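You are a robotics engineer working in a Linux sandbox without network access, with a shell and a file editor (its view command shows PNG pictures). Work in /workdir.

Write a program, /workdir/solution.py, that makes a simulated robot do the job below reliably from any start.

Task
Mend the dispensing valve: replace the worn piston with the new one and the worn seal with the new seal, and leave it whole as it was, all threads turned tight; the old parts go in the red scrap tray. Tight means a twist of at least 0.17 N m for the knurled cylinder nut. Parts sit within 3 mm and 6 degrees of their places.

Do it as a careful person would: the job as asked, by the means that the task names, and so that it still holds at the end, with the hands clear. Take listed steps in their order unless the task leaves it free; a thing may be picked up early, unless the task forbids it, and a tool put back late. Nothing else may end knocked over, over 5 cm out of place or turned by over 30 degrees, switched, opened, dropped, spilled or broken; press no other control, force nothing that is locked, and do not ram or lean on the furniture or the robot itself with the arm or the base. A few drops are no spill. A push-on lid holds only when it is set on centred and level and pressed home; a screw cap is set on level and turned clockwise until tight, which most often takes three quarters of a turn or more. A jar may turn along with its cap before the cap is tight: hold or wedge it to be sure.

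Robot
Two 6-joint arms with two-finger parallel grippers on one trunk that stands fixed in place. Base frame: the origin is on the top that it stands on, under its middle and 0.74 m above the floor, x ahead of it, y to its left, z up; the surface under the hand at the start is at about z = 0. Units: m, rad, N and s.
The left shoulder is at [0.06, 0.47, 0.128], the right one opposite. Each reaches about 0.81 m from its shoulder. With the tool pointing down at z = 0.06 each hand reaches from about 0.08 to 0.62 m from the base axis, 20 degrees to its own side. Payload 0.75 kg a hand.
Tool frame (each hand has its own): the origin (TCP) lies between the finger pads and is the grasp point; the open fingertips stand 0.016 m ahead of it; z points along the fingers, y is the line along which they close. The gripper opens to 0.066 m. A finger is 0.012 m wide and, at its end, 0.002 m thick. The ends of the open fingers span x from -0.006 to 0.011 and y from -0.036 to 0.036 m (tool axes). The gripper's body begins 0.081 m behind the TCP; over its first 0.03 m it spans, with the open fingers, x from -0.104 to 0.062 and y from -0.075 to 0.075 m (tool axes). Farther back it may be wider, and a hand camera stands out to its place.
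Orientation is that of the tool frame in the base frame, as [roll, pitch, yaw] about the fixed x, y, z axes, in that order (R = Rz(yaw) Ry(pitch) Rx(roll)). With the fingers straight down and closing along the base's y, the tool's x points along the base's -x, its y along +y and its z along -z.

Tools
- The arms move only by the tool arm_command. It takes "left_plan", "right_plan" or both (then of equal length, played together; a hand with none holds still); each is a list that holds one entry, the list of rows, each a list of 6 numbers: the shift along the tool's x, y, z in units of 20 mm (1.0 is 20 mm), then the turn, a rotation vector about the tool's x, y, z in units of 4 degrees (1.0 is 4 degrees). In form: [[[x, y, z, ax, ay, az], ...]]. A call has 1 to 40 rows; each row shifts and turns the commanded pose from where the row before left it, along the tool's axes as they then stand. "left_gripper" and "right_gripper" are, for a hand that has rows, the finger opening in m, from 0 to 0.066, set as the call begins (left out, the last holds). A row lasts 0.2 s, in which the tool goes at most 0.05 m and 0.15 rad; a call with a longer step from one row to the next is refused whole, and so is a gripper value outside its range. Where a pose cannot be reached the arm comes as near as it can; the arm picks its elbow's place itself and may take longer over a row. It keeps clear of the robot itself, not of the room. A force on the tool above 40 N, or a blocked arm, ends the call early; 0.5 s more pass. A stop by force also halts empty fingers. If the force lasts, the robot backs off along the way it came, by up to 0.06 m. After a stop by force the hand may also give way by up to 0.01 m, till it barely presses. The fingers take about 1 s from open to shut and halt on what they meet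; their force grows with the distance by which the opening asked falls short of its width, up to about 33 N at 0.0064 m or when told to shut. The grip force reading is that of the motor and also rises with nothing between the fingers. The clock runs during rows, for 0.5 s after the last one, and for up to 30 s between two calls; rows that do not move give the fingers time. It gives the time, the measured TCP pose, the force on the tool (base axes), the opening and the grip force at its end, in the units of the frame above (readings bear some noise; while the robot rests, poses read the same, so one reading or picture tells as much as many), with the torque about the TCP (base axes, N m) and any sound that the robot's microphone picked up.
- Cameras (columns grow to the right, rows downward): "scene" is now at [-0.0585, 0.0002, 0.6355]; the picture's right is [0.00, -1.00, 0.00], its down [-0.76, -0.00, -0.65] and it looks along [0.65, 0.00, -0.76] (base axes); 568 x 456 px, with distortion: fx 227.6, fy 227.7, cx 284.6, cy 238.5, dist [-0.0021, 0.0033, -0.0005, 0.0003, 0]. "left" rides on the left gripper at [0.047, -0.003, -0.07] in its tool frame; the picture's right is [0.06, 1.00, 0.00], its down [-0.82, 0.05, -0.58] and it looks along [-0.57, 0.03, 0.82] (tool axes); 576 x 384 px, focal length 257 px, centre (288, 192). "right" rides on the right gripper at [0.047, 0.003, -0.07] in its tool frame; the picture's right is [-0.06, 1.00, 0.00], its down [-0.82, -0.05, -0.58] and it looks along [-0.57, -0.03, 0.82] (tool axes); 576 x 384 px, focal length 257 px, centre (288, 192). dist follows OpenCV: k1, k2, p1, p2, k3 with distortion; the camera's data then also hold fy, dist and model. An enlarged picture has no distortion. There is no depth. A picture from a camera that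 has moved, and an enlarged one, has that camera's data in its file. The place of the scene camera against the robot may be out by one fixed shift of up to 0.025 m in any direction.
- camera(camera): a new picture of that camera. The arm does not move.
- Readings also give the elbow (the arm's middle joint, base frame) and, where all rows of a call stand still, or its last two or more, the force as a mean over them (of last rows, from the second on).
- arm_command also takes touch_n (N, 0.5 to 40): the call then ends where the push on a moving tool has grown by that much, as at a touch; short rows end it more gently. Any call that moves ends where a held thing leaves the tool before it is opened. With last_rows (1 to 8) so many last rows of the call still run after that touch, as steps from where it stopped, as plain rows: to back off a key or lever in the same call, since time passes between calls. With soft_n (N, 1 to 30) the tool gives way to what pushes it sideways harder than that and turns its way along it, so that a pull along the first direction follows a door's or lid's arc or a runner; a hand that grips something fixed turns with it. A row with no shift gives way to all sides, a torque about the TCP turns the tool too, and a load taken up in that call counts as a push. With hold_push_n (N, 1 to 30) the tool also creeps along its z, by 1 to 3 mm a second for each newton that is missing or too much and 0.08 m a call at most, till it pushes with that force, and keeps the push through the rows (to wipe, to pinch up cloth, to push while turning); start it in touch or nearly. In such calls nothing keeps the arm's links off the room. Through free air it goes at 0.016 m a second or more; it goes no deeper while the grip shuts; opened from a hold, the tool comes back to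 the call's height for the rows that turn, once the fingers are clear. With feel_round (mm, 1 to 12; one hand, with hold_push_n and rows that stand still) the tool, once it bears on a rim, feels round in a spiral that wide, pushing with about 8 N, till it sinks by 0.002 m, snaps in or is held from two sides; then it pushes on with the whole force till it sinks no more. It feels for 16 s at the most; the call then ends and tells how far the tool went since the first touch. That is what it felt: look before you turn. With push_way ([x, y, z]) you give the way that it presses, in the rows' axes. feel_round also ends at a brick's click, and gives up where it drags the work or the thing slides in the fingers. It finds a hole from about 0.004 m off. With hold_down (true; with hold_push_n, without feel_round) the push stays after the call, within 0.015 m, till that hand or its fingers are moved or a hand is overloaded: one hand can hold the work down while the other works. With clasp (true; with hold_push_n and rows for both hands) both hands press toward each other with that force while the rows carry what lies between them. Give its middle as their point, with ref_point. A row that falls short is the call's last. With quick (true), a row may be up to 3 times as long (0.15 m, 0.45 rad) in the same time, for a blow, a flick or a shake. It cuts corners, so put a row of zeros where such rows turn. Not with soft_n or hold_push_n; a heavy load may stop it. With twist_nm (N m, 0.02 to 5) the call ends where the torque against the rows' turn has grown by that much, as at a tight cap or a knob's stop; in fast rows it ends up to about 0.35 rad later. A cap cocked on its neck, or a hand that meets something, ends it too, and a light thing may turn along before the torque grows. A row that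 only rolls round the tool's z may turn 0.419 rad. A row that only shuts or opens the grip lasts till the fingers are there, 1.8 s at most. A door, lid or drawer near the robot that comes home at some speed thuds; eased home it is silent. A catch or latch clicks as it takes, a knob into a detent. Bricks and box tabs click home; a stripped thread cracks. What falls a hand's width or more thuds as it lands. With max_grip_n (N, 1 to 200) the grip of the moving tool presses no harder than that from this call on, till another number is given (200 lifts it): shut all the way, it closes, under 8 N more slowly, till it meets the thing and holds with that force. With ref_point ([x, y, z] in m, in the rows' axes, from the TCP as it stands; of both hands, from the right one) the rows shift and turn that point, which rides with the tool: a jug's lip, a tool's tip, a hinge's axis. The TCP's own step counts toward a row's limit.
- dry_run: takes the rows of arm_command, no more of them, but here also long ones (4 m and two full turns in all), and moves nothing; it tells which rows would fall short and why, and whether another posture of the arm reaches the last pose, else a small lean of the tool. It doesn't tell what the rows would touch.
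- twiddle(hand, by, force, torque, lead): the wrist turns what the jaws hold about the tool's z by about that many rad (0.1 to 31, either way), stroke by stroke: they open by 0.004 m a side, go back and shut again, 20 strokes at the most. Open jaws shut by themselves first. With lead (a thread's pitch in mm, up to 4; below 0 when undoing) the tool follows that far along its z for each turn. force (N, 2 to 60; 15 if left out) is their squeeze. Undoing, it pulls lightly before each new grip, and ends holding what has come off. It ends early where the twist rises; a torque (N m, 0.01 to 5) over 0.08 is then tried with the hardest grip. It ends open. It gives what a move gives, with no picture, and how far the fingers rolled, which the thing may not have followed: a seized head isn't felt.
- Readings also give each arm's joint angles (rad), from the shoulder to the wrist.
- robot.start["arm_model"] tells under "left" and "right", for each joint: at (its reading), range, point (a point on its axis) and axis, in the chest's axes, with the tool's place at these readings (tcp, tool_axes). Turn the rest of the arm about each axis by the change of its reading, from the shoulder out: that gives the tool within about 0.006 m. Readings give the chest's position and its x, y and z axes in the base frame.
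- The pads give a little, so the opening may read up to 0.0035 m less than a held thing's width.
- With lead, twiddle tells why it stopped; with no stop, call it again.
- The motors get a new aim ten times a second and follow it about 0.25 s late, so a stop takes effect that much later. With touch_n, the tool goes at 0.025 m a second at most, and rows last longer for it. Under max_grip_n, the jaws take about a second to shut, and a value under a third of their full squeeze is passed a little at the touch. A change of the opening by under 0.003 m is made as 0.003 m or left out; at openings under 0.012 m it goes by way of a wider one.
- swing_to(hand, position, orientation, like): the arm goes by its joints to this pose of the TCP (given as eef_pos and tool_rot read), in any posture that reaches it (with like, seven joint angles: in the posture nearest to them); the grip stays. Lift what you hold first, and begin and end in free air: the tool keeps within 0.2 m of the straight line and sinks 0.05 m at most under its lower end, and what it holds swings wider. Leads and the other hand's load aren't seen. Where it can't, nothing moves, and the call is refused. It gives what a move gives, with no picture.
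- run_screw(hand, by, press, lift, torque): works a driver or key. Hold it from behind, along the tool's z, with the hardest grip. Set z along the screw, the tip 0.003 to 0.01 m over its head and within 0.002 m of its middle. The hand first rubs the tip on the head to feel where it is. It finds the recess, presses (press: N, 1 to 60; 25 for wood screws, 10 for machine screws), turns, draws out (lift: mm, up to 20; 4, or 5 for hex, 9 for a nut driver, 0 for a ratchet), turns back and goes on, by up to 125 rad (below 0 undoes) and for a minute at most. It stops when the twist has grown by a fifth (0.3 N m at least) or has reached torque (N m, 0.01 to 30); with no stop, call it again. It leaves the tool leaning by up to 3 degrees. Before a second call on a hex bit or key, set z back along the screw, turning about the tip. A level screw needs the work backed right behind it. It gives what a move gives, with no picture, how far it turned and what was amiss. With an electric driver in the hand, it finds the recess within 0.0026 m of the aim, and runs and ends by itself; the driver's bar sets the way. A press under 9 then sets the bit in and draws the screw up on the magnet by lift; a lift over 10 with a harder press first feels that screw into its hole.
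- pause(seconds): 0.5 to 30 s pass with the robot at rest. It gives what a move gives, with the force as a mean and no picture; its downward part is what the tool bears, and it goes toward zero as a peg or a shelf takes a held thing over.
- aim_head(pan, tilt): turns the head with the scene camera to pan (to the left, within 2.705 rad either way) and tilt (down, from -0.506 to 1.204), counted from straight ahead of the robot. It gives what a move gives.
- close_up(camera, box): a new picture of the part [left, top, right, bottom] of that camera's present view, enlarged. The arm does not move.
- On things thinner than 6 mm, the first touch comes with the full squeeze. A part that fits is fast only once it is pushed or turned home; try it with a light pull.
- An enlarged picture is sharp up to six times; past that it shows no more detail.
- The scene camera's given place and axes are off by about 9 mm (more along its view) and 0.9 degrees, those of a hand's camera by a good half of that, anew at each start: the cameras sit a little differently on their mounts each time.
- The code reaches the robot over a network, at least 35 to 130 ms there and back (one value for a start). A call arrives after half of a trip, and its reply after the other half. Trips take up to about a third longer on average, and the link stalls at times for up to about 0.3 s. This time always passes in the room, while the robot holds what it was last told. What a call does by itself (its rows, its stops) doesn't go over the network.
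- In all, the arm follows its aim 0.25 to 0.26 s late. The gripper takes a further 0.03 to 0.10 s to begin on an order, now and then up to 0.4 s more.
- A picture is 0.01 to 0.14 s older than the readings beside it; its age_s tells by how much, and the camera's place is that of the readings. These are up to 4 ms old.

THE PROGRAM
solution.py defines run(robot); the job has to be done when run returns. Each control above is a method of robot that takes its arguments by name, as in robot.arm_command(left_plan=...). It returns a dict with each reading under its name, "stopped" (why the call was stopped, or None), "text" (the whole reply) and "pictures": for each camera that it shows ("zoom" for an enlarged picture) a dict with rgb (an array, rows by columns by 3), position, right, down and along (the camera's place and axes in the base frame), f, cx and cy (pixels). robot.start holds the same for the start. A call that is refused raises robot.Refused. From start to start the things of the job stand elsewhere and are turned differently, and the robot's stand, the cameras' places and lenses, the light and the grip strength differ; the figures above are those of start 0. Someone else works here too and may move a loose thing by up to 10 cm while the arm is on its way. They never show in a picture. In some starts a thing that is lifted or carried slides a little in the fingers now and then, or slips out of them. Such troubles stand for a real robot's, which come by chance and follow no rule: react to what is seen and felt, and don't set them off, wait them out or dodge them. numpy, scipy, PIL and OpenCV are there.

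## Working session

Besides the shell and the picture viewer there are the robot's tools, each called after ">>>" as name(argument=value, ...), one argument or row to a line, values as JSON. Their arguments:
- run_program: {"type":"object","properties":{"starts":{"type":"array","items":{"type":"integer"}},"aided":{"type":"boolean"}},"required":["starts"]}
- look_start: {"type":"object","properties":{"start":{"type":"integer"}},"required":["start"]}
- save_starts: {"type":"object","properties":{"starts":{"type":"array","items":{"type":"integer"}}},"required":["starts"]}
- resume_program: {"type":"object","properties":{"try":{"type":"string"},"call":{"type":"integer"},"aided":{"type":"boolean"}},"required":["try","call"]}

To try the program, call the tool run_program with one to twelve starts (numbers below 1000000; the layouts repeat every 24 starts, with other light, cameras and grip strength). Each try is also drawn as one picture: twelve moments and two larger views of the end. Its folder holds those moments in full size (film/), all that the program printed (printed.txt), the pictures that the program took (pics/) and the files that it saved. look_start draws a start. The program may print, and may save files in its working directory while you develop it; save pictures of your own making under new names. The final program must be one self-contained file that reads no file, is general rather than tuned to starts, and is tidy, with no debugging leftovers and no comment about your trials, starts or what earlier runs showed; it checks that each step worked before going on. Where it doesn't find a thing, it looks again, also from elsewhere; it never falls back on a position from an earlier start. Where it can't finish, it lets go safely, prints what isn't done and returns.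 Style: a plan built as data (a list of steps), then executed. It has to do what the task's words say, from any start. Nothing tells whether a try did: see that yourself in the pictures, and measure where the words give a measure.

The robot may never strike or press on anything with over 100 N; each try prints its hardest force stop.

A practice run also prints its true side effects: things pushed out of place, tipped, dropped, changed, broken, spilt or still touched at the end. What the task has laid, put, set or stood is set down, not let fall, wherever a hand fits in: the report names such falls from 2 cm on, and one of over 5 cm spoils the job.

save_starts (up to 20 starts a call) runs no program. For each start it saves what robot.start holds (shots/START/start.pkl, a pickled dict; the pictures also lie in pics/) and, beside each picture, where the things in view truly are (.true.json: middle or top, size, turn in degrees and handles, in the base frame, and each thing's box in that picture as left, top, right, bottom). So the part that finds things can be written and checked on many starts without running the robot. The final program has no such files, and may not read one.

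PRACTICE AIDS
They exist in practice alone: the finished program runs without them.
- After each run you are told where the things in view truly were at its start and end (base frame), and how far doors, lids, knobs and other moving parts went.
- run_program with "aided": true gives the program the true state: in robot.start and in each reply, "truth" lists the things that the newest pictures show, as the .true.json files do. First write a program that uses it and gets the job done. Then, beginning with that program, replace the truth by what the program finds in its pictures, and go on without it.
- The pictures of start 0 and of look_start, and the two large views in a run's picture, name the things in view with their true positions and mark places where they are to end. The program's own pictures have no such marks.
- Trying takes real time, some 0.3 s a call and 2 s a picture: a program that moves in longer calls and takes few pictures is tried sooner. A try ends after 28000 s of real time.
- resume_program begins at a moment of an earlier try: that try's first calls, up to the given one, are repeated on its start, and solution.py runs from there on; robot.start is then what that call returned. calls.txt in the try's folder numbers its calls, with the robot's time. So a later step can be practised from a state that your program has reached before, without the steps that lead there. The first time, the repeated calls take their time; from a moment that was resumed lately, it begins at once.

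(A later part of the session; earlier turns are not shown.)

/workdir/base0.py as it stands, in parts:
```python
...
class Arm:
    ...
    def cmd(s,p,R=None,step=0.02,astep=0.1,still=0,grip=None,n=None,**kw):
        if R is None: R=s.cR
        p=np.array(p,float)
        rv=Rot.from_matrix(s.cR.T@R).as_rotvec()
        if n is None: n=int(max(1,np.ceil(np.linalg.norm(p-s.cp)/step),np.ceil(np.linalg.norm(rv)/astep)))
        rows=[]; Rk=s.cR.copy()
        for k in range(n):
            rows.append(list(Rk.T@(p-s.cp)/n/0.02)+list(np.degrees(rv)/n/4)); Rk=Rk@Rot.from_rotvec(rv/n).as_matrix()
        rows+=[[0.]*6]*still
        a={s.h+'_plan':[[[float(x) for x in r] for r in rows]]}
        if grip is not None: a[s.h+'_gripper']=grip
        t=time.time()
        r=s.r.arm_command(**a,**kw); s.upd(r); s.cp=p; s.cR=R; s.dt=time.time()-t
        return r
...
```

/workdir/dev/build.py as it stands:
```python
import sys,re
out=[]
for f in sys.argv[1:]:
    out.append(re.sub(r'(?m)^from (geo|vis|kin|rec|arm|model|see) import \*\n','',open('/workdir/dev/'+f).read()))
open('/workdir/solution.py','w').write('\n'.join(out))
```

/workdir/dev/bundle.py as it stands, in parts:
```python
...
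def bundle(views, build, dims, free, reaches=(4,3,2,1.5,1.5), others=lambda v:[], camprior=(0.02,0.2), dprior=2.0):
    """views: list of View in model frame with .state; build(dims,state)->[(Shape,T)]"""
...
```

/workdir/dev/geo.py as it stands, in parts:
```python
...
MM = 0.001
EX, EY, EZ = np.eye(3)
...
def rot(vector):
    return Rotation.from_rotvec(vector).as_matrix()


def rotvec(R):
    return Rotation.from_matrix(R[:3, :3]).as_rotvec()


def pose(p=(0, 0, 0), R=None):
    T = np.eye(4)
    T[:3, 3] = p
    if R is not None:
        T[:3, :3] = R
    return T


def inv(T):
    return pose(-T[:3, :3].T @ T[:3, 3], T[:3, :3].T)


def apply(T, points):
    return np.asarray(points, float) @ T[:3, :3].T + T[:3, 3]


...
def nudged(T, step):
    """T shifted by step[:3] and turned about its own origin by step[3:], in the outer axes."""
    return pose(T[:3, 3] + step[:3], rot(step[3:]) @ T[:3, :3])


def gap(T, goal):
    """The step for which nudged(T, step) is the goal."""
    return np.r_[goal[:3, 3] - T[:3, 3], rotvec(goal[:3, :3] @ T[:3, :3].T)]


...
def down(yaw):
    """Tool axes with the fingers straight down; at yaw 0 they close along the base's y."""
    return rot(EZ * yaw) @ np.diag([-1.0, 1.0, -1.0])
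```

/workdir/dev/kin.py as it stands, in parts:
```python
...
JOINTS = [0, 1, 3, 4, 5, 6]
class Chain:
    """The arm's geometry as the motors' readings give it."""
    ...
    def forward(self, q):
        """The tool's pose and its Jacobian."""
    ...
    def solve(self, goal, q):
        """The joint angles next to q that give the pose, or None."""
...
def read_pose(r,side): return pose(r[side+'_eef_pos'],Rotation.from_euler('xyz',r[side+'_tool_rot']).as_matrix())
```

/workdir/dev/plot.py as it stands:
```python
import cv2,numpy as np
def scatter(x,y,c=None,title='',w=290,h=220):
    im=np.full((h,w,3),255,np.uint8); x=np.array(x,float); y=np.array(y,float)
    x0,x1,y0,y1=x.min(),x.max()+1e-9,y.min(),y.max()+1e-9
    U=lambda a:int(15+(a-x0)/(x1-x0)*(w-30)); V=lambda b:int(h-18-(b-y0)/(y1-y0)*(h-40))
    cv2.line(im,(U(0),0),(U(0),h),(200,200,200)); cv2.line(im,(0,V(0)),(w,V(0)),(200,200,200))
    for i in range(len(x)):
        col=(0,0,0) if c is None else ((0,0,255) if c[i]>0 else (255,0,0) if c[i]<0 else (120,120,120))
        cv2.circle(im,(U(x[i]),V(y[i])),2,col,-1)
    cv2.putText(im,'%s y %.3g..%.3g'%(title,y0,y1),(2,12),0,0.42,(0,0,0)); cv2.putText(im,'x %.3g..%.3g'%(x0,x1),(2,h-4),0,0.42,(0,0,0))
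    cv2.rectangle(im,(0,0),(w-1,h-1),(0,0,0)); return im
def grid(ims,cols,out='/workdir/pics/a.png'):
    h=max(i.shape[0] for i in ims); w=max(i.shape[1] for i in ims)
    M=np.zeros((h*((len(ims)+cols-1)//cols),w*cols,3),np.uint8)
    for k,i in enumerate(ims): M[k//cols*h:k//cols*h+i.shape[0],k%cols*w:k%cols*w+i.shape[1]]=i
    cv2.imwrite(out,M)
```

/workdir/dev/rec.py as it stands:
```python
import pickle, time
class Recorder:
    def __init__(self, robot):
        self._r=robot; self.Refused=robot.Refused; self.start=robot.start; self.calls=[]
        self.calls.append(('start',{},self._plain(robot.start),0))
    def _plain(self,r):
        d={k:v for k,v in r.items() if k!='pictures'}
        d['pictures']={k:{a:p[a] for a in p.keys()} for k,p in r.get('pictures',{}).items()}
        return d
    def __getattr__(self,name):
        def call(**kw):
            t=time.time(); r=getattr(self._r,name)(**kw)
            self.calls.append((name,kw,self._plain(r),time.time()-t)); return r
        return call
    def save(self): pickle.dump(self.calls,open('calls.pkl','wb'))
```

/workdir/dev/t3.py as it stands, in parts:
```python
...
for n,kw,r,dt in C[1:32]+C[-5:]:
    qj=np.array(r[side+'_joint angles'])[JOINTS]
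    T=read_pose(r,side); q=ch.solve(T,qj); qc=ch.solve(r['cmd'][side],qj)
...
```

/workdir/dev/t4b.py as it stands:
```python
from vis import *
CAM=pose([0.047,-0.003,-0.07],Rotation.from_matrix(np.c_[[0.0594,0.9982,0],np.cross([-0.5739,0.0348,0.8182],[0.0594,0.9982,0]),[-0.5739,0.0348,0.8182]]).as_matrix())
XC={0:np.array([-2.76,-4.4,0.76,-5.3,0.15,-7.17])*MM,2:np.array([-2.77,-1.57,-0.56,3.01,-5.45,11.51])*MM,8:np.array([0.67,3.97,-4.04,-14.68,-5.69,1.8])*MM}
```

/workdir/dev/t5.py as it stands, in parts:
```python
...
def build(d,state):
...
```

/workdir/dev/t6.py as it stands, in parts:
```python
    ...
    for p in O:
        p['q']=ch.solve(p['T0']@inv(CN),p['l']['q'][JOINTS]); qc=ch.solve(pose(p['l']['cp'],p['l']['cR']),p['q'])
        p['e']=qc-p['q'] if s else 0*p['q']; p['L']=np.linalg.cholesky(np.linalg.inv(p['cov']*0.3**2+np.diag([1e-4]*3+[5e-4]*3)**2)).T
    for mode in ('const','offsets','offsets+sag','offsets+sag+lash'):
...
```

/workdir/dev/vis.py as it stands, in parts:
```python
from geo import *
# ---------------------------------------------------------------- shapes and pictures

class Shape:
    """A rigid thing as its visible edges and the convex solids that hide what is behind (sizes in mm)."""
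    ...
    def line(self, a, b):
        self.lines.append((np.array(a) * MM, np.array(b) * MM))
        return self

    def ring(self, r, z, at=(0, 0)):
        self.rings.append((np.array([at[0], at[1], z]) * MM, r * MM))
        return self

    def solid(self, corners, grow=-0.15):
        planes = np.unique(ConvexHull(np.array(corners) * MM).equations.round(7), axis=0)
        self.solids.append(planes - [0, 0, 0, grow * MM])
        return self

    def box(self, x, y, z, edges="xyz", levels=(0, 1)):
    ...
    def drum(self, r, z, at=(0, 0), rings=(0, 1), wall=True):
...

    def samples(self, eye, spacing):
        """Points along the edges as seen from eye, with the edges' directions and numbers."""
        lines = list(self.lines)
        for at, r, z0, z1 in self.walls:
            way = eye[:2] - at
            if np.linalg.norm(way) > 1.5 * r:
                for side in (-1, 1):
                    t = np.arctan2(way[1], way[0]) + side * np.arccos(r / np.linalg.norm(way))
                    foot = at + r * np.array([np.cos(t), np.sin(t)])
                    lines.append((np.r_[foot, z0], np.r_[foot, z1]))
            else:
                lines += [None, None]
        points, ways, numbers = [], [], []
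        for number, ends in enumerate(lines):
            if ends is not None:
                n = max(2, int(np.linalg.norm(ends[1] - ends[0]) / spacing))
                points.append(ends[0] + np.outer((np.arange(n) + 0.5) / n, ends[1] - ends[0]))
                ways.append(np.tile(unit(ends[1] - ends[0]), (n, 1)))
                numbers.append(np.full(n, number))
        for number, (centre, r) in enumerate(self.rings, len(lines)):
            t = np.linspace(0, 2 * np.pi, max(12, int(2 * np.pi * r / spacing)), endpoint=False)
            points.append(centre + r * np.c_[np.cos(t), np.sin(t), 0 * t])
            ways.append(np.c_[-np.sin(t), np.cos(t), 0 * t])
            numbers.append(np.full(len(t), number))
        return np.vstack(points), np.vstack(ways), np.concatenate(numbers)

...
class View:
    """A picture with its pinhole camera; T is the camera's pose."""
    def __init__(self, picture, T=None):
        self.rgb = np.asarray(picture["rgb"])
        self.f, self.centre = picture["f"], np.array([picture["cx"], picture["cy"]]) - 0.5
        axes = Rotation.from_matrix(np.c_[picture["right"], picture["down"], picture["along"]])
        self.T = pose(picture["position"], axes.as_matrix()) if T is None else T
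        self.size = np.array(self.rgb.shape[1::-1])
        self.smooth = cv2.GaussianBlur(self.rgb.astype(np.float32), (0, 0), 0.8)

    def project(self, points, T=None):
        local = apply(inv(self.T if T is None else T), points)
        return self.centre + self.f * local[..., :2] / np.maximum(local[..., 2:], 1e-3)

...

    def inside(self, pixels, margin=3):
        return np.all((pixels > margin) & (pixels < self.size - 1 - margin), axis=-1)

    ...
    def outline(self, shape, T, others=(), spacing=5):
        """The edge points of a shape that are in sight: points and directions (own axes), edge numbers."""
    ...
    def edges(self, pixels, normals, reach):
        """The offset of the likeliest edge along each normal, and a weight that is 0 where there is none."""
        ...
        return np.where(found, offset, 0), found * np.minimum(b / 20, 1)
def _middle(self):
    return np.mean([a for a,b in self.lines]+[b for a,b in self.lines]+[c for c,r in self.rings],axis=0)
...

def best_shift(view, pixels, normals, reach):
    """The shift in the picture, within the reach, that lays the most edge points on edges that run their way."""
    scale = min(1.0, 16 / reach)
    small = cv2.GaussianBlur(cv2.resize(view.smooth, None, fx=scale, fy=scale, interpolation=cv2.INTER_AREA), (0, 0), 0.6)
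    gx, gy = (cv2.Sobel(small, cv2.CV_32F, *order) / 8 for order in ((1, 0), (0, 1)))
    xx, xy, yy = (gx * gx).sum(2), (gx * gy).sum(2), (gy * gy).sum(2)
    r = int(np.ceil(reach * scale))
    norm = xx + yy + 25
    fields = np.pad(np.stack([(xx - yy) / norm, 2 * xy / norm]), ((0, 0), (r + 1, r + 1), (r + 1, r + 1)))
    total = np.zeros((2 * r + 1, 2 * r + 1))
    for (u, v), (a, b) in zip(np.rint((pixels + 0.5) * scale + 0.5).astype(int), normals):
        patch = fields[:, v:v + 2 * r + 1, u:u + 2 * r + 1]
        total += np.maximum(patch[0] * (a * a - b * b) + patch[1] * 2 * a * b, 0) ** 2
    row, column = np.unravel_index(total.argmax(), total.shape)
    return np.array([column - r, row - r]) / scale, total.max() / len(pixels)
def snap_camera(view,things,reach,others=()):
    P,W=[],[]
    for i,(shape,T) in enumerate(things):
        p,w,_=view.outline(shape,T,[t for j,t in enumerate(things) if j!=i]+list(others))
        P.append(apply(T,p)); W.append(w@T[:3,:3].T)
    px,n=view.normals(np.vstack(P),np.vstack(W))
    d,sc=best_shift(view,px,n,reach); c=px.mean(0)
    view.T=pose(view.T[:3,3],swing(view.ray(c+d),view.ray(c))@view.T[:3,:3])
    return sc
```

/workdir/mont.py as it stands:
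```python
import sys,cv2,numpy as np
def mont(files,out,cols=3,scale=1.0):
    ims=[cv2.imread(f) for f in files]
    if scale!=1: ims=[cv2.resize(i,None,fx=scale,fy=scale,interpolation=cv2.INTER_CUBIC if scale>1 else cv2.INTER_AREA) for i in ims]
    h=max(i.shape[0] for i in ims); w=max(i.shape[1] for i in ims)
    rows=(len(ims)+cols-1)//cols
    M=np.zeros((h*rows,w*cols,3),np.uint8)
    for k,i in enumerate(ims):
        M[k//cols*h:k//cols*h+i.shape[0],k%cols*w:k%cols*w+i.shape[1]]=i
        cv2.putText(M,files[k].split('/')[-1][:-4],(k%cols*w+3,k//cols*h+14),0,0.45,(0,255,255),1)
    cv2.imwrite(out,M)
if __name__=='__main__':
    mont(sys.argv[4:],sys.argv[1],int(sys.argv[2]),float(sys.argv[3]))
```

View /workdir/pics/a.png

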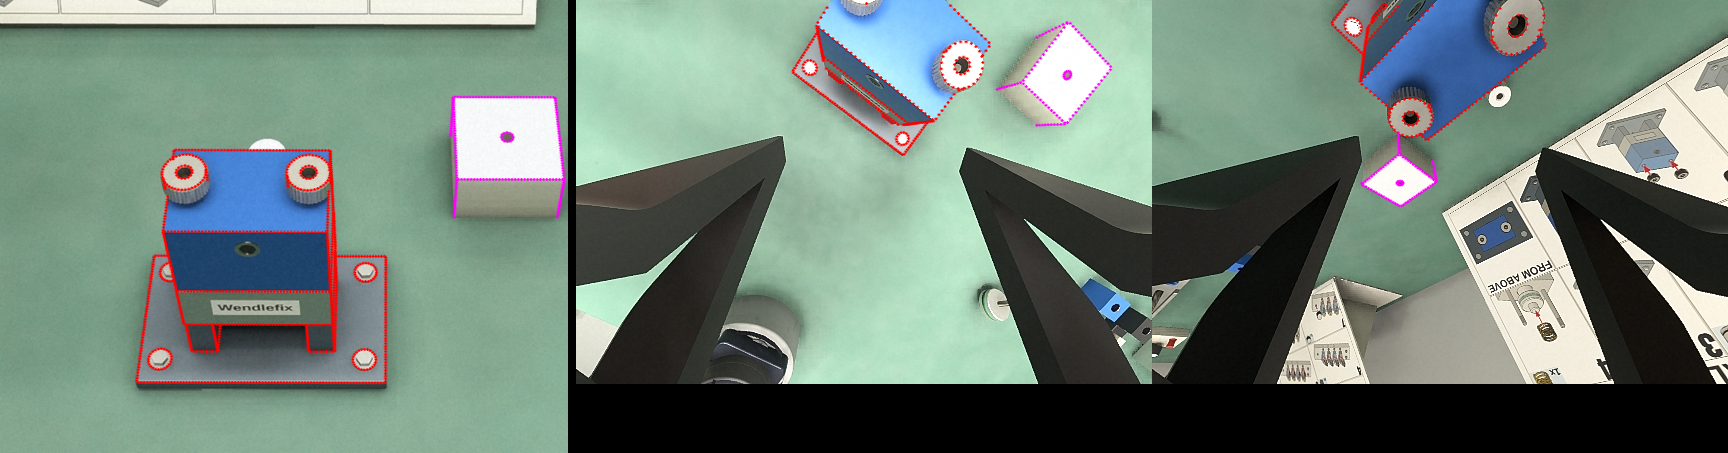

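```bash
cd /workdir/dev
python3 - <<'EOF'
s=open('/workdir/dev/t6.py').read()
s=s.replace("p['q']=ch.solve(p['T0']@inv(CN),p['l']['q'][JOINTS]); qc=ch.solve(pose(p['l']['cp'],p['l']['cR']),p['q'])","p['q']=ch.solve(p['T0']@inv(CN),p['l']['q'][JOINTS]); p['q']=p['l']['q'][JOINTS] if p['q'] is None else p['q']; qc=ch.solve(pose(p['l']['cp'],p['l']['cR']),p['q'])")
s=s.replace("if s else 0*p['q']","if s and qc is not None else 0*p['q']")
open('/workdir/dev/t6.py','w').write(s)
EOF
python3 t6.py
```

```text
nominal [ 0.2   0.09  0.21  0.14 -0.06 -0.39] [0.34 0.36 0.25 1.49 1.63 0.66]
0 const cost 659 24 rms [0.72 0.43 1.6  2.59 4.08 3.96] 
    cam [  1.67  -0.89   3.53  -0.15   1.57 -34.14] off [0. 0. 0. 0. 0. 0.] sag [0. 0. 0. 0. 0. 0.] lash [0. 0. 0. 0. 0. 0.]
0 offsets cost 297 24 rms [0.44 0.41 0.66 3.13 3.02 1.1 ] 
    cam [ 1.66 -0.12 -0.01  0.92  2.57  0.11] off [ -3.92  11.23 -12.68 -24.26  32.7   19.01] sag [0. 0. 0. 0. 0. 0.] lash [0. 0. 0. 0. 0. 0.]
0 offsets+sag cost 282 24 rms [0.41 0.37 0.67 3.92 3.1  1.1 ] 
    cam [ 1.67 -0.14 -0.24  1.07  2.65  0.13] off [ -4.04  17.16 -29.8  -23.82  32.74  18.93] sag [  0.     3.65 -16.47  11.2    7.14   0.64] lash [0. 0. 0. 0. 0. 0.]
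0 offsets+sag+lash cost 282 24 rms [0.41 0.37 0.67 3.92 3.1  1.1 ] 
    cam [ 1.67 -0.14 -0.24  1.07  2.65  0.13] off [ -4.04  17.16 -29.8  -23.82  32.74  18.93] sag [  0.     3.65 -16.47  11.2    7.14   0.64] lash [0. 0. 0. 0. 0. 0.]
nominal [ 0.18  0.19 -0.04  0.14 -0.01  1.09] [0.26 0.34 0.18 0.78 0.98 0.66]
2 const cost 258 24 rms [0.51 0.33 0.6  2.67 5.95 0.86] 
    cam [  1.68  -1.62  -0.34   1.25  -0.41 -37.26] off [0. 0. 0. 0. 0. 0.] sag [0. 0. 0. 0. 0. 0.] lash [0. 0. 0. 0. 0. 0.]
2 offsets cost 182 24 rms [0.5  0.38 0.5  2.61 5.72 0.94] 
    cam [ 1.92  0.12  0.27  1.   -0.33 -0.14] off [ 3.   -5.85 -0.46  6.82 -5.75 39.09] sag [0. 0. 0. 0. 0. 0.] lash [0. 0. 0. 0. 0. 0.]
2 offsets+sag cost 169 24 rms [0.5  0.37 0.42 2.56 5.69 0.9 ] 
    cam [ 1.92  0.1   0.79  0.93 -0.37 -0.12] off [ 3.02 -8.95  8.22  6.74 -4.04 39.04] sag [ -0.    -2.33  10.29 -11.62 -14.64   0.  ] lash [0. 0. 0. 0. 0. 0.]
2 offsets+sag+lash cost 157 24 rms [0.49 0.38 0.4  2.38 5.63 0.89] 
    cam [ 1.91  0.1   1.29  0.98 -0.25 -0.11] off [ 3.26 -8.34  7.77  6.29 -1.91 39.05] sag [ -0.    -1.99  11.96 -14.71 -21.02  -0.08] lash [ 0.8   0.71  1.14  0.69  0.86 -0.39]
nominal [ 0.21  0.2   0.03  0.53 -0.21  1.05] [0.34 0.32 0.16 0.86 1.02 0.56]
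8 const cost 582 22 rms [0.67 0.54 1.55 3.21 2.92 6.35] 
    cam [ 1.34  0.83 -1.14  0.83  1.38 -3.71] off [0. 0. 0. 0. 0. 0.] sag [0. 0. 0. 0. 0. 0.] lash [0. 0. 0. 0. 0. 0.]
8 offsets cost 221 22 rms [0.25 0.48 0.41 3.22 2.4  0.95] 
    cam [ 1.77  0.48  0.16  1.55  3.09 -0.24] off [ 30.    -5.93   8.71 -39.75 -35.86   8.23] sag [0. 0. 0. 0. 0. 0.] lash [0. 0. 0. 0. 0. 0.]
8 offsets+sag cost 195 22 rms [0.27 0.36 0.29 3.65 2.39 0.9 ] 
    cam [ 1.77  0.49  1.31  1.46  2.98 -0.24] off [ 30.17  -5.32  26.38 -40.64 -32.25   8.05] sag [ -0.     0.52  21.35 -38.43 -22.87  -0.44] lash [0. 0. 0. 0. 0. 0.]
8 offsets+sag+lash cost 182 22 rms [0.28 0.41 0.27 3.39 2.09 0.88] 
    cam [ 1.69  0.55  1.06  1.16  2.74 -0.24] off [ 29.88  -6.17  21.86 -38.33 -32.97   7.89] sag [ -0.    -0.25  16.12 -35.29  -8.62  -0.27] lash [-0.72  0.2   0.43 -2.3  -1.83 -0.83]
```

```bash
cd /workdir/dev
python3 - <<'EOF'
s=open('vis.py').read()
a=s[:s.index("def _middle(self)")]
a=a.replace('''    def samples(self, eye, spacing):''','''    def middle(self):
        return np.mean([end for ends in self.lines for end in ends] + [centre for centre, _ in self.rings], axis=0)

    def samples(self, eye, spacing):''')
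b=s[s.index("def best_shift"):s.index("def snap_camera")]
b=b.replace("def best_shift(view, pixels","def best_shift(self, pixels").replace("view.smooth","self.smooth")
b=''.join('    '+l if l.strip() else l for l in b.splitlines(True))
c='''

def fit(sights, place, spread, reaches, start=None):
    """Adjusts some numbers until modelled edges lie on those of the pictures.

    sights holds, for each picture, the view, the shape, the poses of the things that may hide it (as a function of
    the numbers) and place(numbers, k) gives the shape's pose against the k-th camera.
    """
'''
open('see.py','w').write(a+'\n'+b)
EOF
cat >> see.py <<'EOF'


class Match:
    """How well a fit came out: the share of edge points found, their number, and the information on its numbers."""

    def __init__(self, numbers, share, count, information):
        self.numbers, self.share, self.count, self.information = numbers, share, count, information


def fit(sights, spread, reaches, search=0):
    """Adjusts some numbers, from zero, until modelled edges lie on those in the pictures.

    Each sight is (view, shape, place, screens): place(numbers) is the shape's pose in the frame of the view, and
    screens are (shape, pose) of what may hide it. Spread is how far each number may be out. Reaches and the first,
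    rough search are lengths at the thing.
    """
    prior = np.diag(1 / np.asarray(spread, float) ** 2)
    x, steps = np.zeros(len(prior)), np.eye(len(prior)) * 1e-6
    for stage, reach in enumerate([search] * bool(search) + list(reaches)):
        targets = []
        for view, shape, place, screens in sights:
            T = place(x)
            points, ways, _ = view.outline(shape, T, screens)
            if len(points) < 4:
                continue
            pixels, normals = view.normals(apply(T, points), ways @ T[:3, :3].T)
            scale = view.f / np.linalg.norm(apply(T, points.mean(0)) - view.T[:3, 3])
            span = max(reach * scale, 1.5)
            if search and stage == 0:
                shift = view.best_shift(pixels, normals, span)[0]
                offsets, weights = normals @ shift, np.full(len(points), 0.3)
            else:
                offsets, weights = view.edges(pixels, normals, span)
            targets.append((view, place, points, pixels + offsets[:, None] * normals, normals, weights, span, scale))
        if not targets:
            return Match(x, 0.0, 0, 0 * prior)

        def misses(numbers):
            return np.concatenate([np.sum((view.project(apply(place(numbers), points)) - goal) * normals, 1)
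                                   for view, place, points, goal, normals, *_ in targets])

        weights, spans, scales = (np.concatenate([np.broadcast_to(t[k], len(t[2])) for t in targets]) for k in (5, 6, 7))
        miss = misses(x)
        J = np.stack([misses(x + step) - miss for step in steps], 1) / 1e-6
        for _ in range(5):
            trust = weights / (1 + (4 * miss / spans) ** 2) / np.maximum(spans / 2, 1) ** 2
            information = J.T @ (trust[:, None] * J)
            x = x - np.linalg.solve(information + prior, J.T @ (trust * miss) + prior @ x)
            miss = misses(x)
    found = (weights > 0) & (np.abs(miss) < np.maximum(0.7, 0.25 * MM * scales))
    return Match(x, found.mean(), len(miss), information)


def register(view, things, screens=(), search=0, spread=(0.004, 0.03), reaches=(2.5, 1.5, 1, 0.6, 0.4)):
    """Moves the view's camera to where the things, which stand at known poses, fit its picture."""
    start = view.T

    def sight(k):
        shape, T = things[k]
        return view, shape, lambda x: start @ inv(nudged(start, x)) @ T, [*things[:k], *things[k + 1:], *screens]

    match = fit([sight(k) for k in range(len(things))], np.repeat(spread, 3), np.array(reaches) * MM, search)
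    view.T = nudged(start, match.numbers)
    return match
EOF
cat > model.py <<'EOF'
from see import *
# ---------------------------------------------------------------- the things (sizes in mm)

STUD = 29
def stand_shape():
    shape = Shape().box((-24, 24), (-38, 38), (40, 72)).box((-39.1, 39.1), (-65.1, 65.1), (0, 6.5), "xy", (1,))
    for side in (-1, 1):
        shape.box((-21, 21), (24 * side, 38 * side), (8, 40), "z")
        shape.ring(6, 9, (-27, 54 * side)).ring(6, 9, (27, 54 * side))
    return shape
def cylinder_shape():
    return Shape().box((-23.9, 23.9), (-38, 38), (0, 52))
def nut_shape():
    return Shape().drum(10.3, (4, 13.3), rings=()).ring(10.2, 14).ring(3.75, 14)
STAND, CYLINDER, NUT = stand_shape(), cylinder_shape(), nut_shape()
HOLDER = Shape().box((-30, 30), (-30, 30), (0, 38), levels=(1,)).ring(3.4, 38)

def finger_edges(width):
    shape = Shape()
    for side in (-1, 1):
        for a, b in (((7.7, -0.11, 16), (-1.78, -0.11, 16)), ((-1.78, -0.11, 16), (-14.57, 3.5, -20)),
                     ((8.52, 2.74, 14), (12.33, 11.16, -5))):
            shape.line(*[(x, side * (width / MM / 2 + y), z) for x, y, z in (a, b)])
    return shape

def hand_shape(width):
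    shape = Shape()
    for side in (-1, 1):
        sections = ((16, -1.8, 8.6, 0, 1.8), (-20, -14.6, 15.3, 0, 18), (-55, -27, 22, 0, 36), (-81, -36, 24, 0, 42))
        shape.solid([(x, side * (width / MM / 2 + y), z) for z, x0, x1, y0, y1 in sections
                     for x in (x0, x1) for y in (y0, y1)], 0.6)
    return shape
EOF
cat > arm.py <<'EOF'
from kin import *
from model import *
class Trouble(Exception):
    """A step did not work."""

MOUNTS = {side: pose([0.0472, -0.0029 * s, -0.07], Rotation.from_matrix(np.c_[
    [0.0594 * s, 0.9982, 0], [-0.8167, 0.0486 * s, -0.5749], [-0.5739, 0.0348 * s, 0.8182]]).as_matrix())
    for side, s in (("left", 1), ("right", -1))}
STIFFNESS = np.array([45, 265, 230, 78, 37, 10.4])

class Arm:
    """One arm: where its tool truly is in the valve's frame, and moves that allow for its soft, sticky joints."""

    def __init__(self, robot, side):
        self.robot, self.side, self.chain = robot, side, Chain(robot.start, side)
        self.mount = MOUNTS[side]
        self.errors = np.zeros(18)
        self.doubt = np.diag(np.r_[[0.025] * 6, [0.012] * 3, 0.02, 0.02, 0.03, [0.0007] * 3, [0.003] * 3] ** 2)
        self.valve = np.eye(4)
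        self.band = np.array([np.array([0, -11, -4, 0, 0, 0]), [3, 17, 10, 2, 5, 3]]).T * 0.001
        self.band_doubt = np.array([np.diag([0.005, 0.3 * h]) ** 2 for h in self.band[:, 1]])
        self.q = self.seen_at = self.chain.rest
        self.read(robot.start)
        self.command = self.chain.forward(self.q)[0]

    def read(self, reply):
        self.reply = reply
        self.width = reply[self.side + "_width"]
        q = np.array(reply[self.side + "_joint angles"])[JOINTS]
        self.q = self.blend(q, read_pose(reply, self.side), 0.001)
        return reply

    def blend(self, q, T, turn_noise):
        """The joint angles that agree best with a reading of the joints and a reading of the pose."""
        here, J = self.chain.forward(q)
        weight = 1 / np.repeat([0.0001, turn_noise], 3) ** 2
        return q + np.linalg.solve(J.T @ (weight[:, None] * J) + np.eye(6) / 0.001 ** 2, J.T @ (weight * gap(here, T)))

    def bent(self, q, errors):
        """The true joint angles: the read ones with their offsets and their sag under the arm's weight."""
        T, J = self.chain.forward(q)
        lever = (J[2] + 0.1 * np.cross(J[3:].T, -T[:3, 2])[:, 2]) / 0.3
        return q + errors[:6] + np.r_[0, errors[6], errors[7], errors[8], errors[8], 0] * lever

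    def frame(self, errors):
        return inv(nudged(self.valve, np.r_[errors[9:11], 0, 0, 0, errors[11]]))

    def tool_at(self, q, errors):
        return nudged(self.frame(errors) @ self.chain.forward(self.bent(q, errors))[0], errors[12:])

    @property
    def tool(self):
        return self.tool_at(self.q, self.errors)

    def angles(self, goal, q):
        """The joint readings, next to q, at which the tool truly has this pose; None if there are none."""
        true = self.chain.solve(inv(self.frame(self.errors)) @ nudged(goal, -self.errors[12:]), self.bent(q, self.errors))
        if true is None:
            return None
        q = true - self.errors[:6]
        return q + true - self.bent(q, self.errors)

    def picture(self, at=None, radius=0.05, zoom=6):
        """A view from the hand camera, enlarged round a point if one is given."""
        if at is None:
            picture = self.robot.camera(camera=self.side)["pictures"][self.side]
        else:
            whole = View(self.robot.start["pictures"][self.side], self.tool @ self.mount)
            picture = self.robot.close_up(camera=self.side, box=whole.box(at, radius, zoom))["pictures"]["zoom"]
        view = View(picture)
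        self.q = self.blend(self.q, view.T @ inv(MOUNTS[self.side]), 0.001)
        view.T = self.tool @ self.mount
        return view

    def learn(self, camera, information):
        """Takes in a measurement of where the hand camera is."""
        travel = np.abs(self.q - self.seen_at).max()
        keep = np.r_[np.ones(12), np.full(6, np.exp(-travel / 0.25) * 0.95)]
        fresh = np.r_[np.zeros(12), [0.0007] * 3, [0.003] * 3] ** 2 * (1 - keep ** 2)
        before, doubt = self.errors * keep, self.doubt * np.outer(keep, keep) + np.diag(fresh)
        noise = np.linalg.inv(information + np.eye(6)) * 0.7 ** 2 + np.diag(np.repeat([0.0001, 0.001], 3) ** 2)
        errors = before
        for _ in range(3):
            here = self.tool_at(self.q, errors) @ self.mount
            H = np.stack([gap(here, self.tool_at(self.q, errors + step) @ self.mount) for step in np.eye(18) * 1e-6], 1) / 1e-6
            gain = doubt @ H.T @ np.linalg.inv(H @ doubt @ H.T + noise)
            errors = before + gain @ (gap(here, camera) + H @ (errors - before))
        self.errors, self.doubt, self.seen_at = errors, (np.eye(18) - gain @ H) @ doubt, self.q

    def play(self, commands, **options):
        """Sends rows that take the commanded pose through those of these joint angles."""
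        rows = []
        for q in commands:
            goal = self.chain.forward(q)[0]
            whole = gap(self.command, goal)
            parts = int(max(np.linalg.norm(whole[:3]) / 0.048, np.linalg.norm(whole[3:]) / 0.145)) + 1
            for _ in range(parts):
                after = nudged(self.command, whole / parts)
                step = inv(self.command) @ after
                rows.append(np.r_[step[:3, 3] / 0.02, np.degrees(rotvec(step)) / 4].tolist())
                self.command = after
        for first in range(0, len(rows), 40):
            reply = self.read(self.robot.arm_command(**{self.side + "_plan": [rows[first:first + 40]]}, **options))
            if reply["stopped"]:
                self.command = self.chain.forward(self.q + self.band[:, 0])[0]
                self.band_doubt[:, 0, 0] += self.band[:, 1] ** 2
                break
        return reply

    def path(self, goals, pace):
        """Joint angles along straight lines through the goals, a row's travel apart."""
        T, path = self.tool, [self.q]
        for goal in goals:
            whole = gap(T, goal)
            parts = int(max(np.linalg.norm(whole[:3]) / pace, np.linalg.norm(whole[3:]) / min(0.13, 6 * pace))) + 1
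            for k in range(1, parts + 1):
                path.append(self.angles(nudged(T, whole * k / parts), path[-1]))
                if path[-1] is None or np.abs(path[-1] - path[-2]).max() > 0.6:
                    raise Trouble("the %s arm cannot reach there" % self.side)
            T = goal
        return np.array(path)

    def move(self, *goals, pace=0.025, force=None, free=True, **options):
        """Goes along straight lines through the goals; each joint is led by as much as its friction takes.

        With force, the arm also presses that hard at the end. Only a free move teaches the joints' dead bands.
        """
        path = self.path(goals, pace)
        path = np.vstack([path[:-1], path[-2] + np.outer([0.7, 1], path[-1] - path[-2])])
        bias, half = self.band.T
        commands, way, mark = [], np.zeros(6), path[0]
        for before, q in zip(path, path[1:]):
            ahead = np.where(np.abs(path[-1] - q) > np.abs(q - mark), 0, q - mark)
            going = np.abs(q - mark) > 0.0003
            way, mark = np.where(going, np.sign(q - mark), way), np.where(going, q, mark)
            if not commands:
                commands.append(before + bias + 0.9 * way * half)
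            commands.append(q + bias + way * half)
        lead = commands[-1]
        commands += [lead] * 2
        if force is not None:
            J = self.chain.forward(path[-1])[1]
            extra = J[:3].T @ (inv(self.frame(self.errors))[:3, :3] @ force) / STIFFNESS
            commands += [lead + extra * share for share in (0.25, 0.5, 0.75, 1, 1, 1)]
        else:
            commands.append(path[-1] + bias + 0.3 * way * half)
        start = self.q
        reply = self.play(commands, **options)
        if free and force is None and not reply["stopped"]:
            self.learn_bands(lead - self.q, way, start, path)
        return reply

    def learn_bands(self, lag, way, start, path):
        self.band_doubt[:, 0, 0] += (0.0005 + 0.01 * np.abs(path[-1] - start).max()) ** 2
        self.band_doubt[:, 1, 1] += 0.0002 ** 2
        for j in np.flatnonzero(way):
            H = np.array([1, way[j]])
            turned = (self.q[j] - (path[:, j].min() if way[j] > 0 else path[:, j].max())) * way[j]
            surprise = lag[j] - H @ self.band[j]
            if turned > 0.0015 or surprise * way[j] > 0:
                gain = self.band_doubt[j] @ H / (H @ self.band_doubt[j] @ H + 0.0008 ** 2)
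                self.band[j] += gain * surprise
                self.band_doubt[j] -= np.outer(gain, H @ self.band_doubt[j])

    def settle(self, goal, within=0.0004, tries=4, point=(0, 0, 0), **options):
        """Moves until a point of the tool is this near to where the goal has it."""
        for _ in range(tries):
            miss = np.linalg.norm(apply(self.tool, point) - apply(goal, point))
            if miss < within and np.linalg.norm(gap(self.tool, goal)[3:]) < max(0.006, 10 * within):
                return True
            self.move(goal, pace=max(0.003, min(0.025, miss / 4)), **options)
        return np.linalg.norm(apply(self.tool, point) - apply(goal, point)) < 2 * within

    def grip(self, width, rows=4, **options):
        """Sets the fingers while the arm rests."""
        q = self.q + self.band[:, 0]
        return self.play([q] * rows, **{self.side + "_gripper": float(width)}, **options)

    def swing(self, goal, like=None):
        """Goes by the joints to a pose in free air, after which the commanded pose is known exactly."""
        q = self.angles(goal, self.q if like is None else like)
        if q is None:
            raise Trouble("the %s arm cannot reach there" % self.side)
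        T = self.chain.forward(q)[0]
        self.read(self.robot.swing_to(hand=self.side, position=T[:3, 3].tolist(), like=np.insert(q, 2, 0).tolist(),
                                      orientation=Rotation.from_matrix(T[:3, :3]).as_euler("xyz").tolist()))
        self.command = T
        self.band[:, 0] = np.array([0, -11, -4, 0, 0, 0]) * 0.001
        self.band_doubt[:, 0, 0] += 0.003 ** 2

    def find_mount(self):
        """Measures how the camera sits on the hand, from the fingers' edges at two openings."""
        sights, start = [], self.mount
        for width in (0.018, 0.044):
            self.grip(width)
            view = self.picture(apply(self.tool, [0, 0, 0.004]), 0.036 if width > 0.03 else 0.024)
            view.T = start
            sights.append((view, finger_edges(self.width), lambda x: start @ inv(nudged(start, x)), ()))
        match = fit(sights, [0.005] * 3 + [0.008] * 3, np.array([3, 2, 1.2, 0.6, 0.3, 0.2]) * MM, search=0.012)
        self.mount = nudged(start, match.numbers)
        return match
EOF
python3 - <<'EOF'
s=open('see.py').read()
s=s.replace('''    def inside(self''','''    def box(self, at, radius, zoom=6):
        """The part of this picture that shows a ball of the radius round a point."""
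        half = self.f * radius / np.linalg.norm(at - self.T[:3, 3]) * self.size / self.size[1]
        half = np.clip(half, self.size / 2 / zoom, self.size / 2)
        middle = np.clip(self.project(at), half, self.size - half)
        return np.rint(np.r_[middle - half, middle + half]).astype(int).tolist()

    def inside(self''')
open('see.py','w').write(s)
s=open('arm.py').read()
s=s.replace("            ahead = np.where(np.abs(path[-1] - q) > np.abs(q - mark), 0, q - mark)\n","")
open('arm.py','w').write(s)
EOF
cat > dbg.py <<'EOF'
import os
np.set_printoptions(precision=2,suppress=True,linewidth=220)
_log=[]
def log(*a):
    with open('log.txt','a') as f: print(*a,file=f)
def draw(view, things, others=(), scale=1, spacing=4):
    im=cv2.resize(view.rgb[:,:,::-1],None,fx=scale,fy=scale,interpolation=cv2.INTER_CUBIC)
    for i,(shape,T) in enumerate(things):
        p,w,_=view.outline(shape,T,[t for j,t in enumerate(things) if j!=i]+list(others),spacing)
        for u in view.project(apply(T,p)):
            u=(u+0.5)*scale-0.5
            cv2.circle(im,(int(round(u[0]*16)),int(round(u[1]*16))),10,(0,0,255) if i%2==0 else (255,0,255),-1,cv2.LINE_AA,4)
    return im
def keep(tag,view,things=(),others=(),**extra):
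    _log.append(dict(tag=tag,rgb=view.rgb,f=view.f,centre=view.centre,T=view.T,**extra))
    cv2.imwrite('d%03d_%s.jpg'%(len(_log),tag),draw(view,things,others),[cv2.IMWRITE_JPEG_QUALITY,92])
def dump(): pickle.dump(_log,open('views.pkl','wb'))
EOF
cat > e2.py <<'EOF'
def run(robot):
    robot=Recorder(robot)
    try: go(robot)
    finally:
        dump()
        for c in robot.calls: c[2]['pictures']={} if c[0]!='start' else c[2]['pictures']
        robot.save()
def go(robot):
    T={t['name']:t for t in robot.start['truth']}
    V=pose(np.array(T['blue air cylinder']['centre'])*[1,1,0])
    L,R=Arm(robot,'left'),Arm(robot,'right'); L.valve=R.valve=V
    things={'stand':(STAND,np.eye(4)),'cyl':(CYLINDER,pose([0,0,.072])),'n1':(NUT,pose([0,.029,.124])),'n2':(NUT,pose([0,-.029,.124])),'holder':(HOLDER,pose([.1,-.135,0]))}
    def look(A,tag,search=0,at=None,radius=0.06):
        v=A.picture(at,radius); T0=v.T; scr=[(hand_shape(A.width),A.tool)]
        m=register(v,list(things.values()),scr,search,*([(0.02,0.05),(5,4,3,2,1.5,1,0.6,0.4)] if search>0.01 else []))
        log(tag,'share %.2f n %d'%(m.share,m.count),'tcp innovation',gap(T0@inv(A.mount),v.T@inv(A.mount))*1000)
        keep(tag,v,list(things.values()),[(hand_shape(A.width),v.T@inv(A.mount))],side=A.side,width=A.width,mount=A.mount,things=list(things))
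        if m.share>0.6: A.learn(v.T,m.information)
        log('    errors',A.errors*1000)
    def show(A,goal,tag): log(tag,'t %.0f miss'%A.reply['clock'],gap(goal,A.tool)*1000,'band',A.band.T.ravel()*1000,'w',A.width,A.reply['stopped'])
    def aim(at,yaw,tilt,dist):
        Rt=down(yaw)@rot(EY*tilt); return pose(np.array(at)-Rt[:,2]*dist-Rt[:,0]*0.015,Rt)
    for A,p,yaw in ((L,[-.1,.2,.2],-1.2),(R,[-.1,-.3,.2],1.0)):
        g=pose(p,down(yaw)); A.swing(g); show(A,g,'swing')
        m=A.find_mount(); log('mount',m.share,m.count,m.numbers*1000)
    for k,(yaw,tilt) in enumerate(((-1.0,-0.5),(0,-0.3),(-1.8,-0.3))):
        g=aim([0,0,.07],yaw,tilt,0.16); L.move(g); show(L,g,'view'); look(L,'L',0.04 if k==0 else 0.008)
    g=pose([0,.029,.17],down(-1.0)); L.move(g); show(L,g,'over'); look(L,'L',0.005)
    for k,(yaw,tilt,d) in enumerate(((1.0,-0.9,0.22),(1.2,-1.0,0.14))):
        g=aim([0,0,.07],yaw,tilt,d); R.move(g); show(R,g,'Rview'); look(R,'R',0.04 if k==0 else 0.008)
    L.grip(0.032)
    g=pose([0,.029,.155],down(-1.0))
    for k in range(3): L.move(g,pace=0.005); show(L,g,'fine')
    look(L,'L')
    g=pose([0,.029,.142],down(-1.0))
    for k in range(3): L.move(g,pace=0.005); show(L,g,'fine')
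    look(L,'L'); look(R,'Rz',at=np.array([0,0.02,.13]),radius=0.03)
    for k in range(3):
        r=L.read(robot.twiddle(hand='left',by=-9,force=30,lead=-1.0)); log(r['text'][:330].replace('\n',' | ')); log([x for x in r['text'].split('\n') if not x.startswith(('left_','right_','chest','head','clock'))],robot.calls[-1][3])
        show(L,g,'twiddled'); look(R,'Rz',at=np.array([0,0.02,.13]),radius=0.03)
        if L.width<0.0225: break
    look(L,'L')
EOF
python3 build.py geo.py kin.py see.py model.py arm.py rec.py dbg.py e2.py
```

```text
(no output)
```

>>> run_program(
  starts=[1],
  aided=true,
)

```text
start 1: the program crashed; ended at 12 s after 12 calls; force stops 0; side effects: none; picture: runs/009_start1/film.png
truly, at the start (base frame, m): new seal middle [0.459, 0.02, 0.011], turned -155.0 degrees; new piston middle [0.177, -0.088, 0.029], turned 90.0 degrees; blue air cylinder middle [0.3, 0.05, 0.098], turned -90.0 degrees; knurled cylinder nut middle [0.3, 0.079, 0.131], turned -90.0 degrees; knurled cylinder nut middle [0.3, 0.021, 0.131], turned -90.0 degrees; scrap top [0.3, 0.315, 0.004], turned -90.0 degrees; red scrap tray middle [0.3, 0.315, 0.014], turned -90.0 degrees; black valve coil middle [0.251, -0.385, 0.016], turned -90.0 degrees; blue valve coil middle [0.343, -0.385, 0.016], turned -90.0 degrees; manifold bar middle [0.272, -0.6, 0.035], turned -90.0 degrees; knurled coil nut middle [0.435, -0.466, 0.007], turned -90.0 degrees; blue valve coil middle [0.251, -0.323, 0.016], turned -90.0 degrees; black valve coil middle [0.343, -0.323, 0.016], turned -90.0 degrees; knurled coil nut middle [0.435, -0.408, 0.007], turned -90.0 degrees; knurled coil nut middle [0.435, -0.35, 0.007], turned -90.0 degrees; valve leaflet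 middle [0.606, 0.123, 0.133], turned -91.0 degrees
truly, at the end (base frame, m): new seal middle [0.459, 0.02, 0.011], turned -155.0 degrees; new piston middle [0.177, -0.088, 0.029], turned 90.0 degrees; blue air cylinder middle [0.3, 0.05, 0.098], turned -90.0 degrees; knurled cylinder nut middle [0.3, 0.079, 0.131], turned -90.0 degrees; knurled cylinder nut middle [0.3, 0.021, 0.131], turned -90.0 degrees; scrap top [0.3, 0.315, 0.004], turned -90.0 degrees; blue valve coil middle [0.251, -0.323, 0.016], turned -90.0 degrees; black valve coil middle [0.251, -0.385, 0.016], turned -90.0 degrees; black valve coil middle [0.343, -0.323, 0.016], turned -90.0 degrees; blue valve coil middle [0.343, -0.385, 0.016], turned -90.0 degrees; piston holder middle [0.4, -0.085, 0.019], turned -90.0 degrees; red scrap tray middle [0.3, 0.315, 0.014], turned -90.0 degrees; knurled coil nut middle [0.435, -0.35, 0.007], turned -90.0 degrees; knurled coil nut middle [0.435, -0.408, 0.007], turned -90.0 degrees; valve leaflet middle [0.606, 0.123, 0.133], turned -91.0 degrees; manifold bar middle [0.272, -0.6, 0.035], turned -90.0 degrees
Traceback (most recent call last):
  File "solution.py", line 615, in run
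    try: go(robot)
         ~~^^^^^^^
  File "solution.py", line 639, in go
    g=aim([0,0,.07],yaw,tilt,0.16); L.move(g); show(L,g,'view'); look(L,'L',0.04 if k==0 else 0.008)
                                                                 ~~~~^^^^^^^^^^^^^^^^^^^^^^^^^^^^^^^
  File "solution.py", line 629, in look
    keep(tag,v,list(things.values()),[(hand_shape(A.width),v.T@inv(A.mount))],side=A.side,width=A.width,mount=A.mount,things=list(things))
    ~~~~^^^^^^^^^^^^^^^^^^^^^^^^^^^^^^^^^^^^^^^^^^^^^^^^^^^^^^^^^^^^^^^^^^^^^^^^^^^^^^^^^^^^^^^^^^^^^^^^^^^^^^^^^^^^^^^^^^^^^^^^^^^^^^^^^^
TypeError: keep() got multiple values for argument 'things'
```

```bash
cd /workdir; cat runs/009_start1/log.txt; python3 mont.py pics/a.png 4 0.75 runs/009_start1/d*.jpg
```

```text
swing t 2 miss [ 0.79 -0.6  -5.61 21.67 15.87  8.08] band [  0. -11.  -4.   0.   0.   0.   3.  17.  10.   2.   5.   3.] w 0.0659 None
mount 1.0 366 [ -3.72   0.26   8.7  -11.41   0.79  -6.99]
swing t 6 miss [ 0.31 -0.78  0.13 -1.16  2.92 -3.27] band [  0. -11.  -4.   0.   0.   0.   3.  17.  10.   2.   5.   3.] w 0.0659 None
mount 1.0 338 [-0.1  -2.66 -1.43  7.46 -6.5   8.94]
view t 12 miss [ 1.72 -0.88 -4.48 10.29  5.34  2.5 ] band [  2.46 -20.56  -1.13   0.14  -1.46   0.08   3.03  13.31   9.62   2.     5.05   3.  ] w 0.0437 None
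L share 0.83 n 287 tcp innovation [ -0.24  -3.8    0.86  -1.36 -22.33  22.97][ WARN:0@0.006] global loadsave.cpp:275 findDecoder imread_('runs/009_start1/d*.jpg'): can't open/read file: check file path/integrity
Traceback (most recent call last):
  File "/workdir/mont.py", line 13, in <module>
    mont(sys.argv[4:],sys.argv[1],int(sys.argv[2]),float(sys.argv[3]))
    ~~~~^^^^^^^^^^^^^^^^^^^^^^^^^^^^^^^^^^^^^^^^^^^^^^^^^^^^^^^^^^^^^^
  File "/workdir/mont.py", line 4, in mont
    if scale!=1: ims=[cv2.resize(i,None,fx=scale,fy=scale,interpolation=cv2.INTER_CUBIC if scale>1 else cv2.INTER_AREA) for i in ims]
                      ~~~~~~~~~~^^^^^^^^^^^^^^^^^^^^^^^^^^^^^^^^^^^^^^^^^^^^^^^^^^^^^^^^^^^^^^^^^^^^^^^^^^^^^^^^^^^^^^^
cv2.error: OpenCV(4.12.0) /io/opencv/modules/imgproc/src/resize.cpp:4208: error: (-215:Assertion failed) !ssize.empty() in function 'resize'
```

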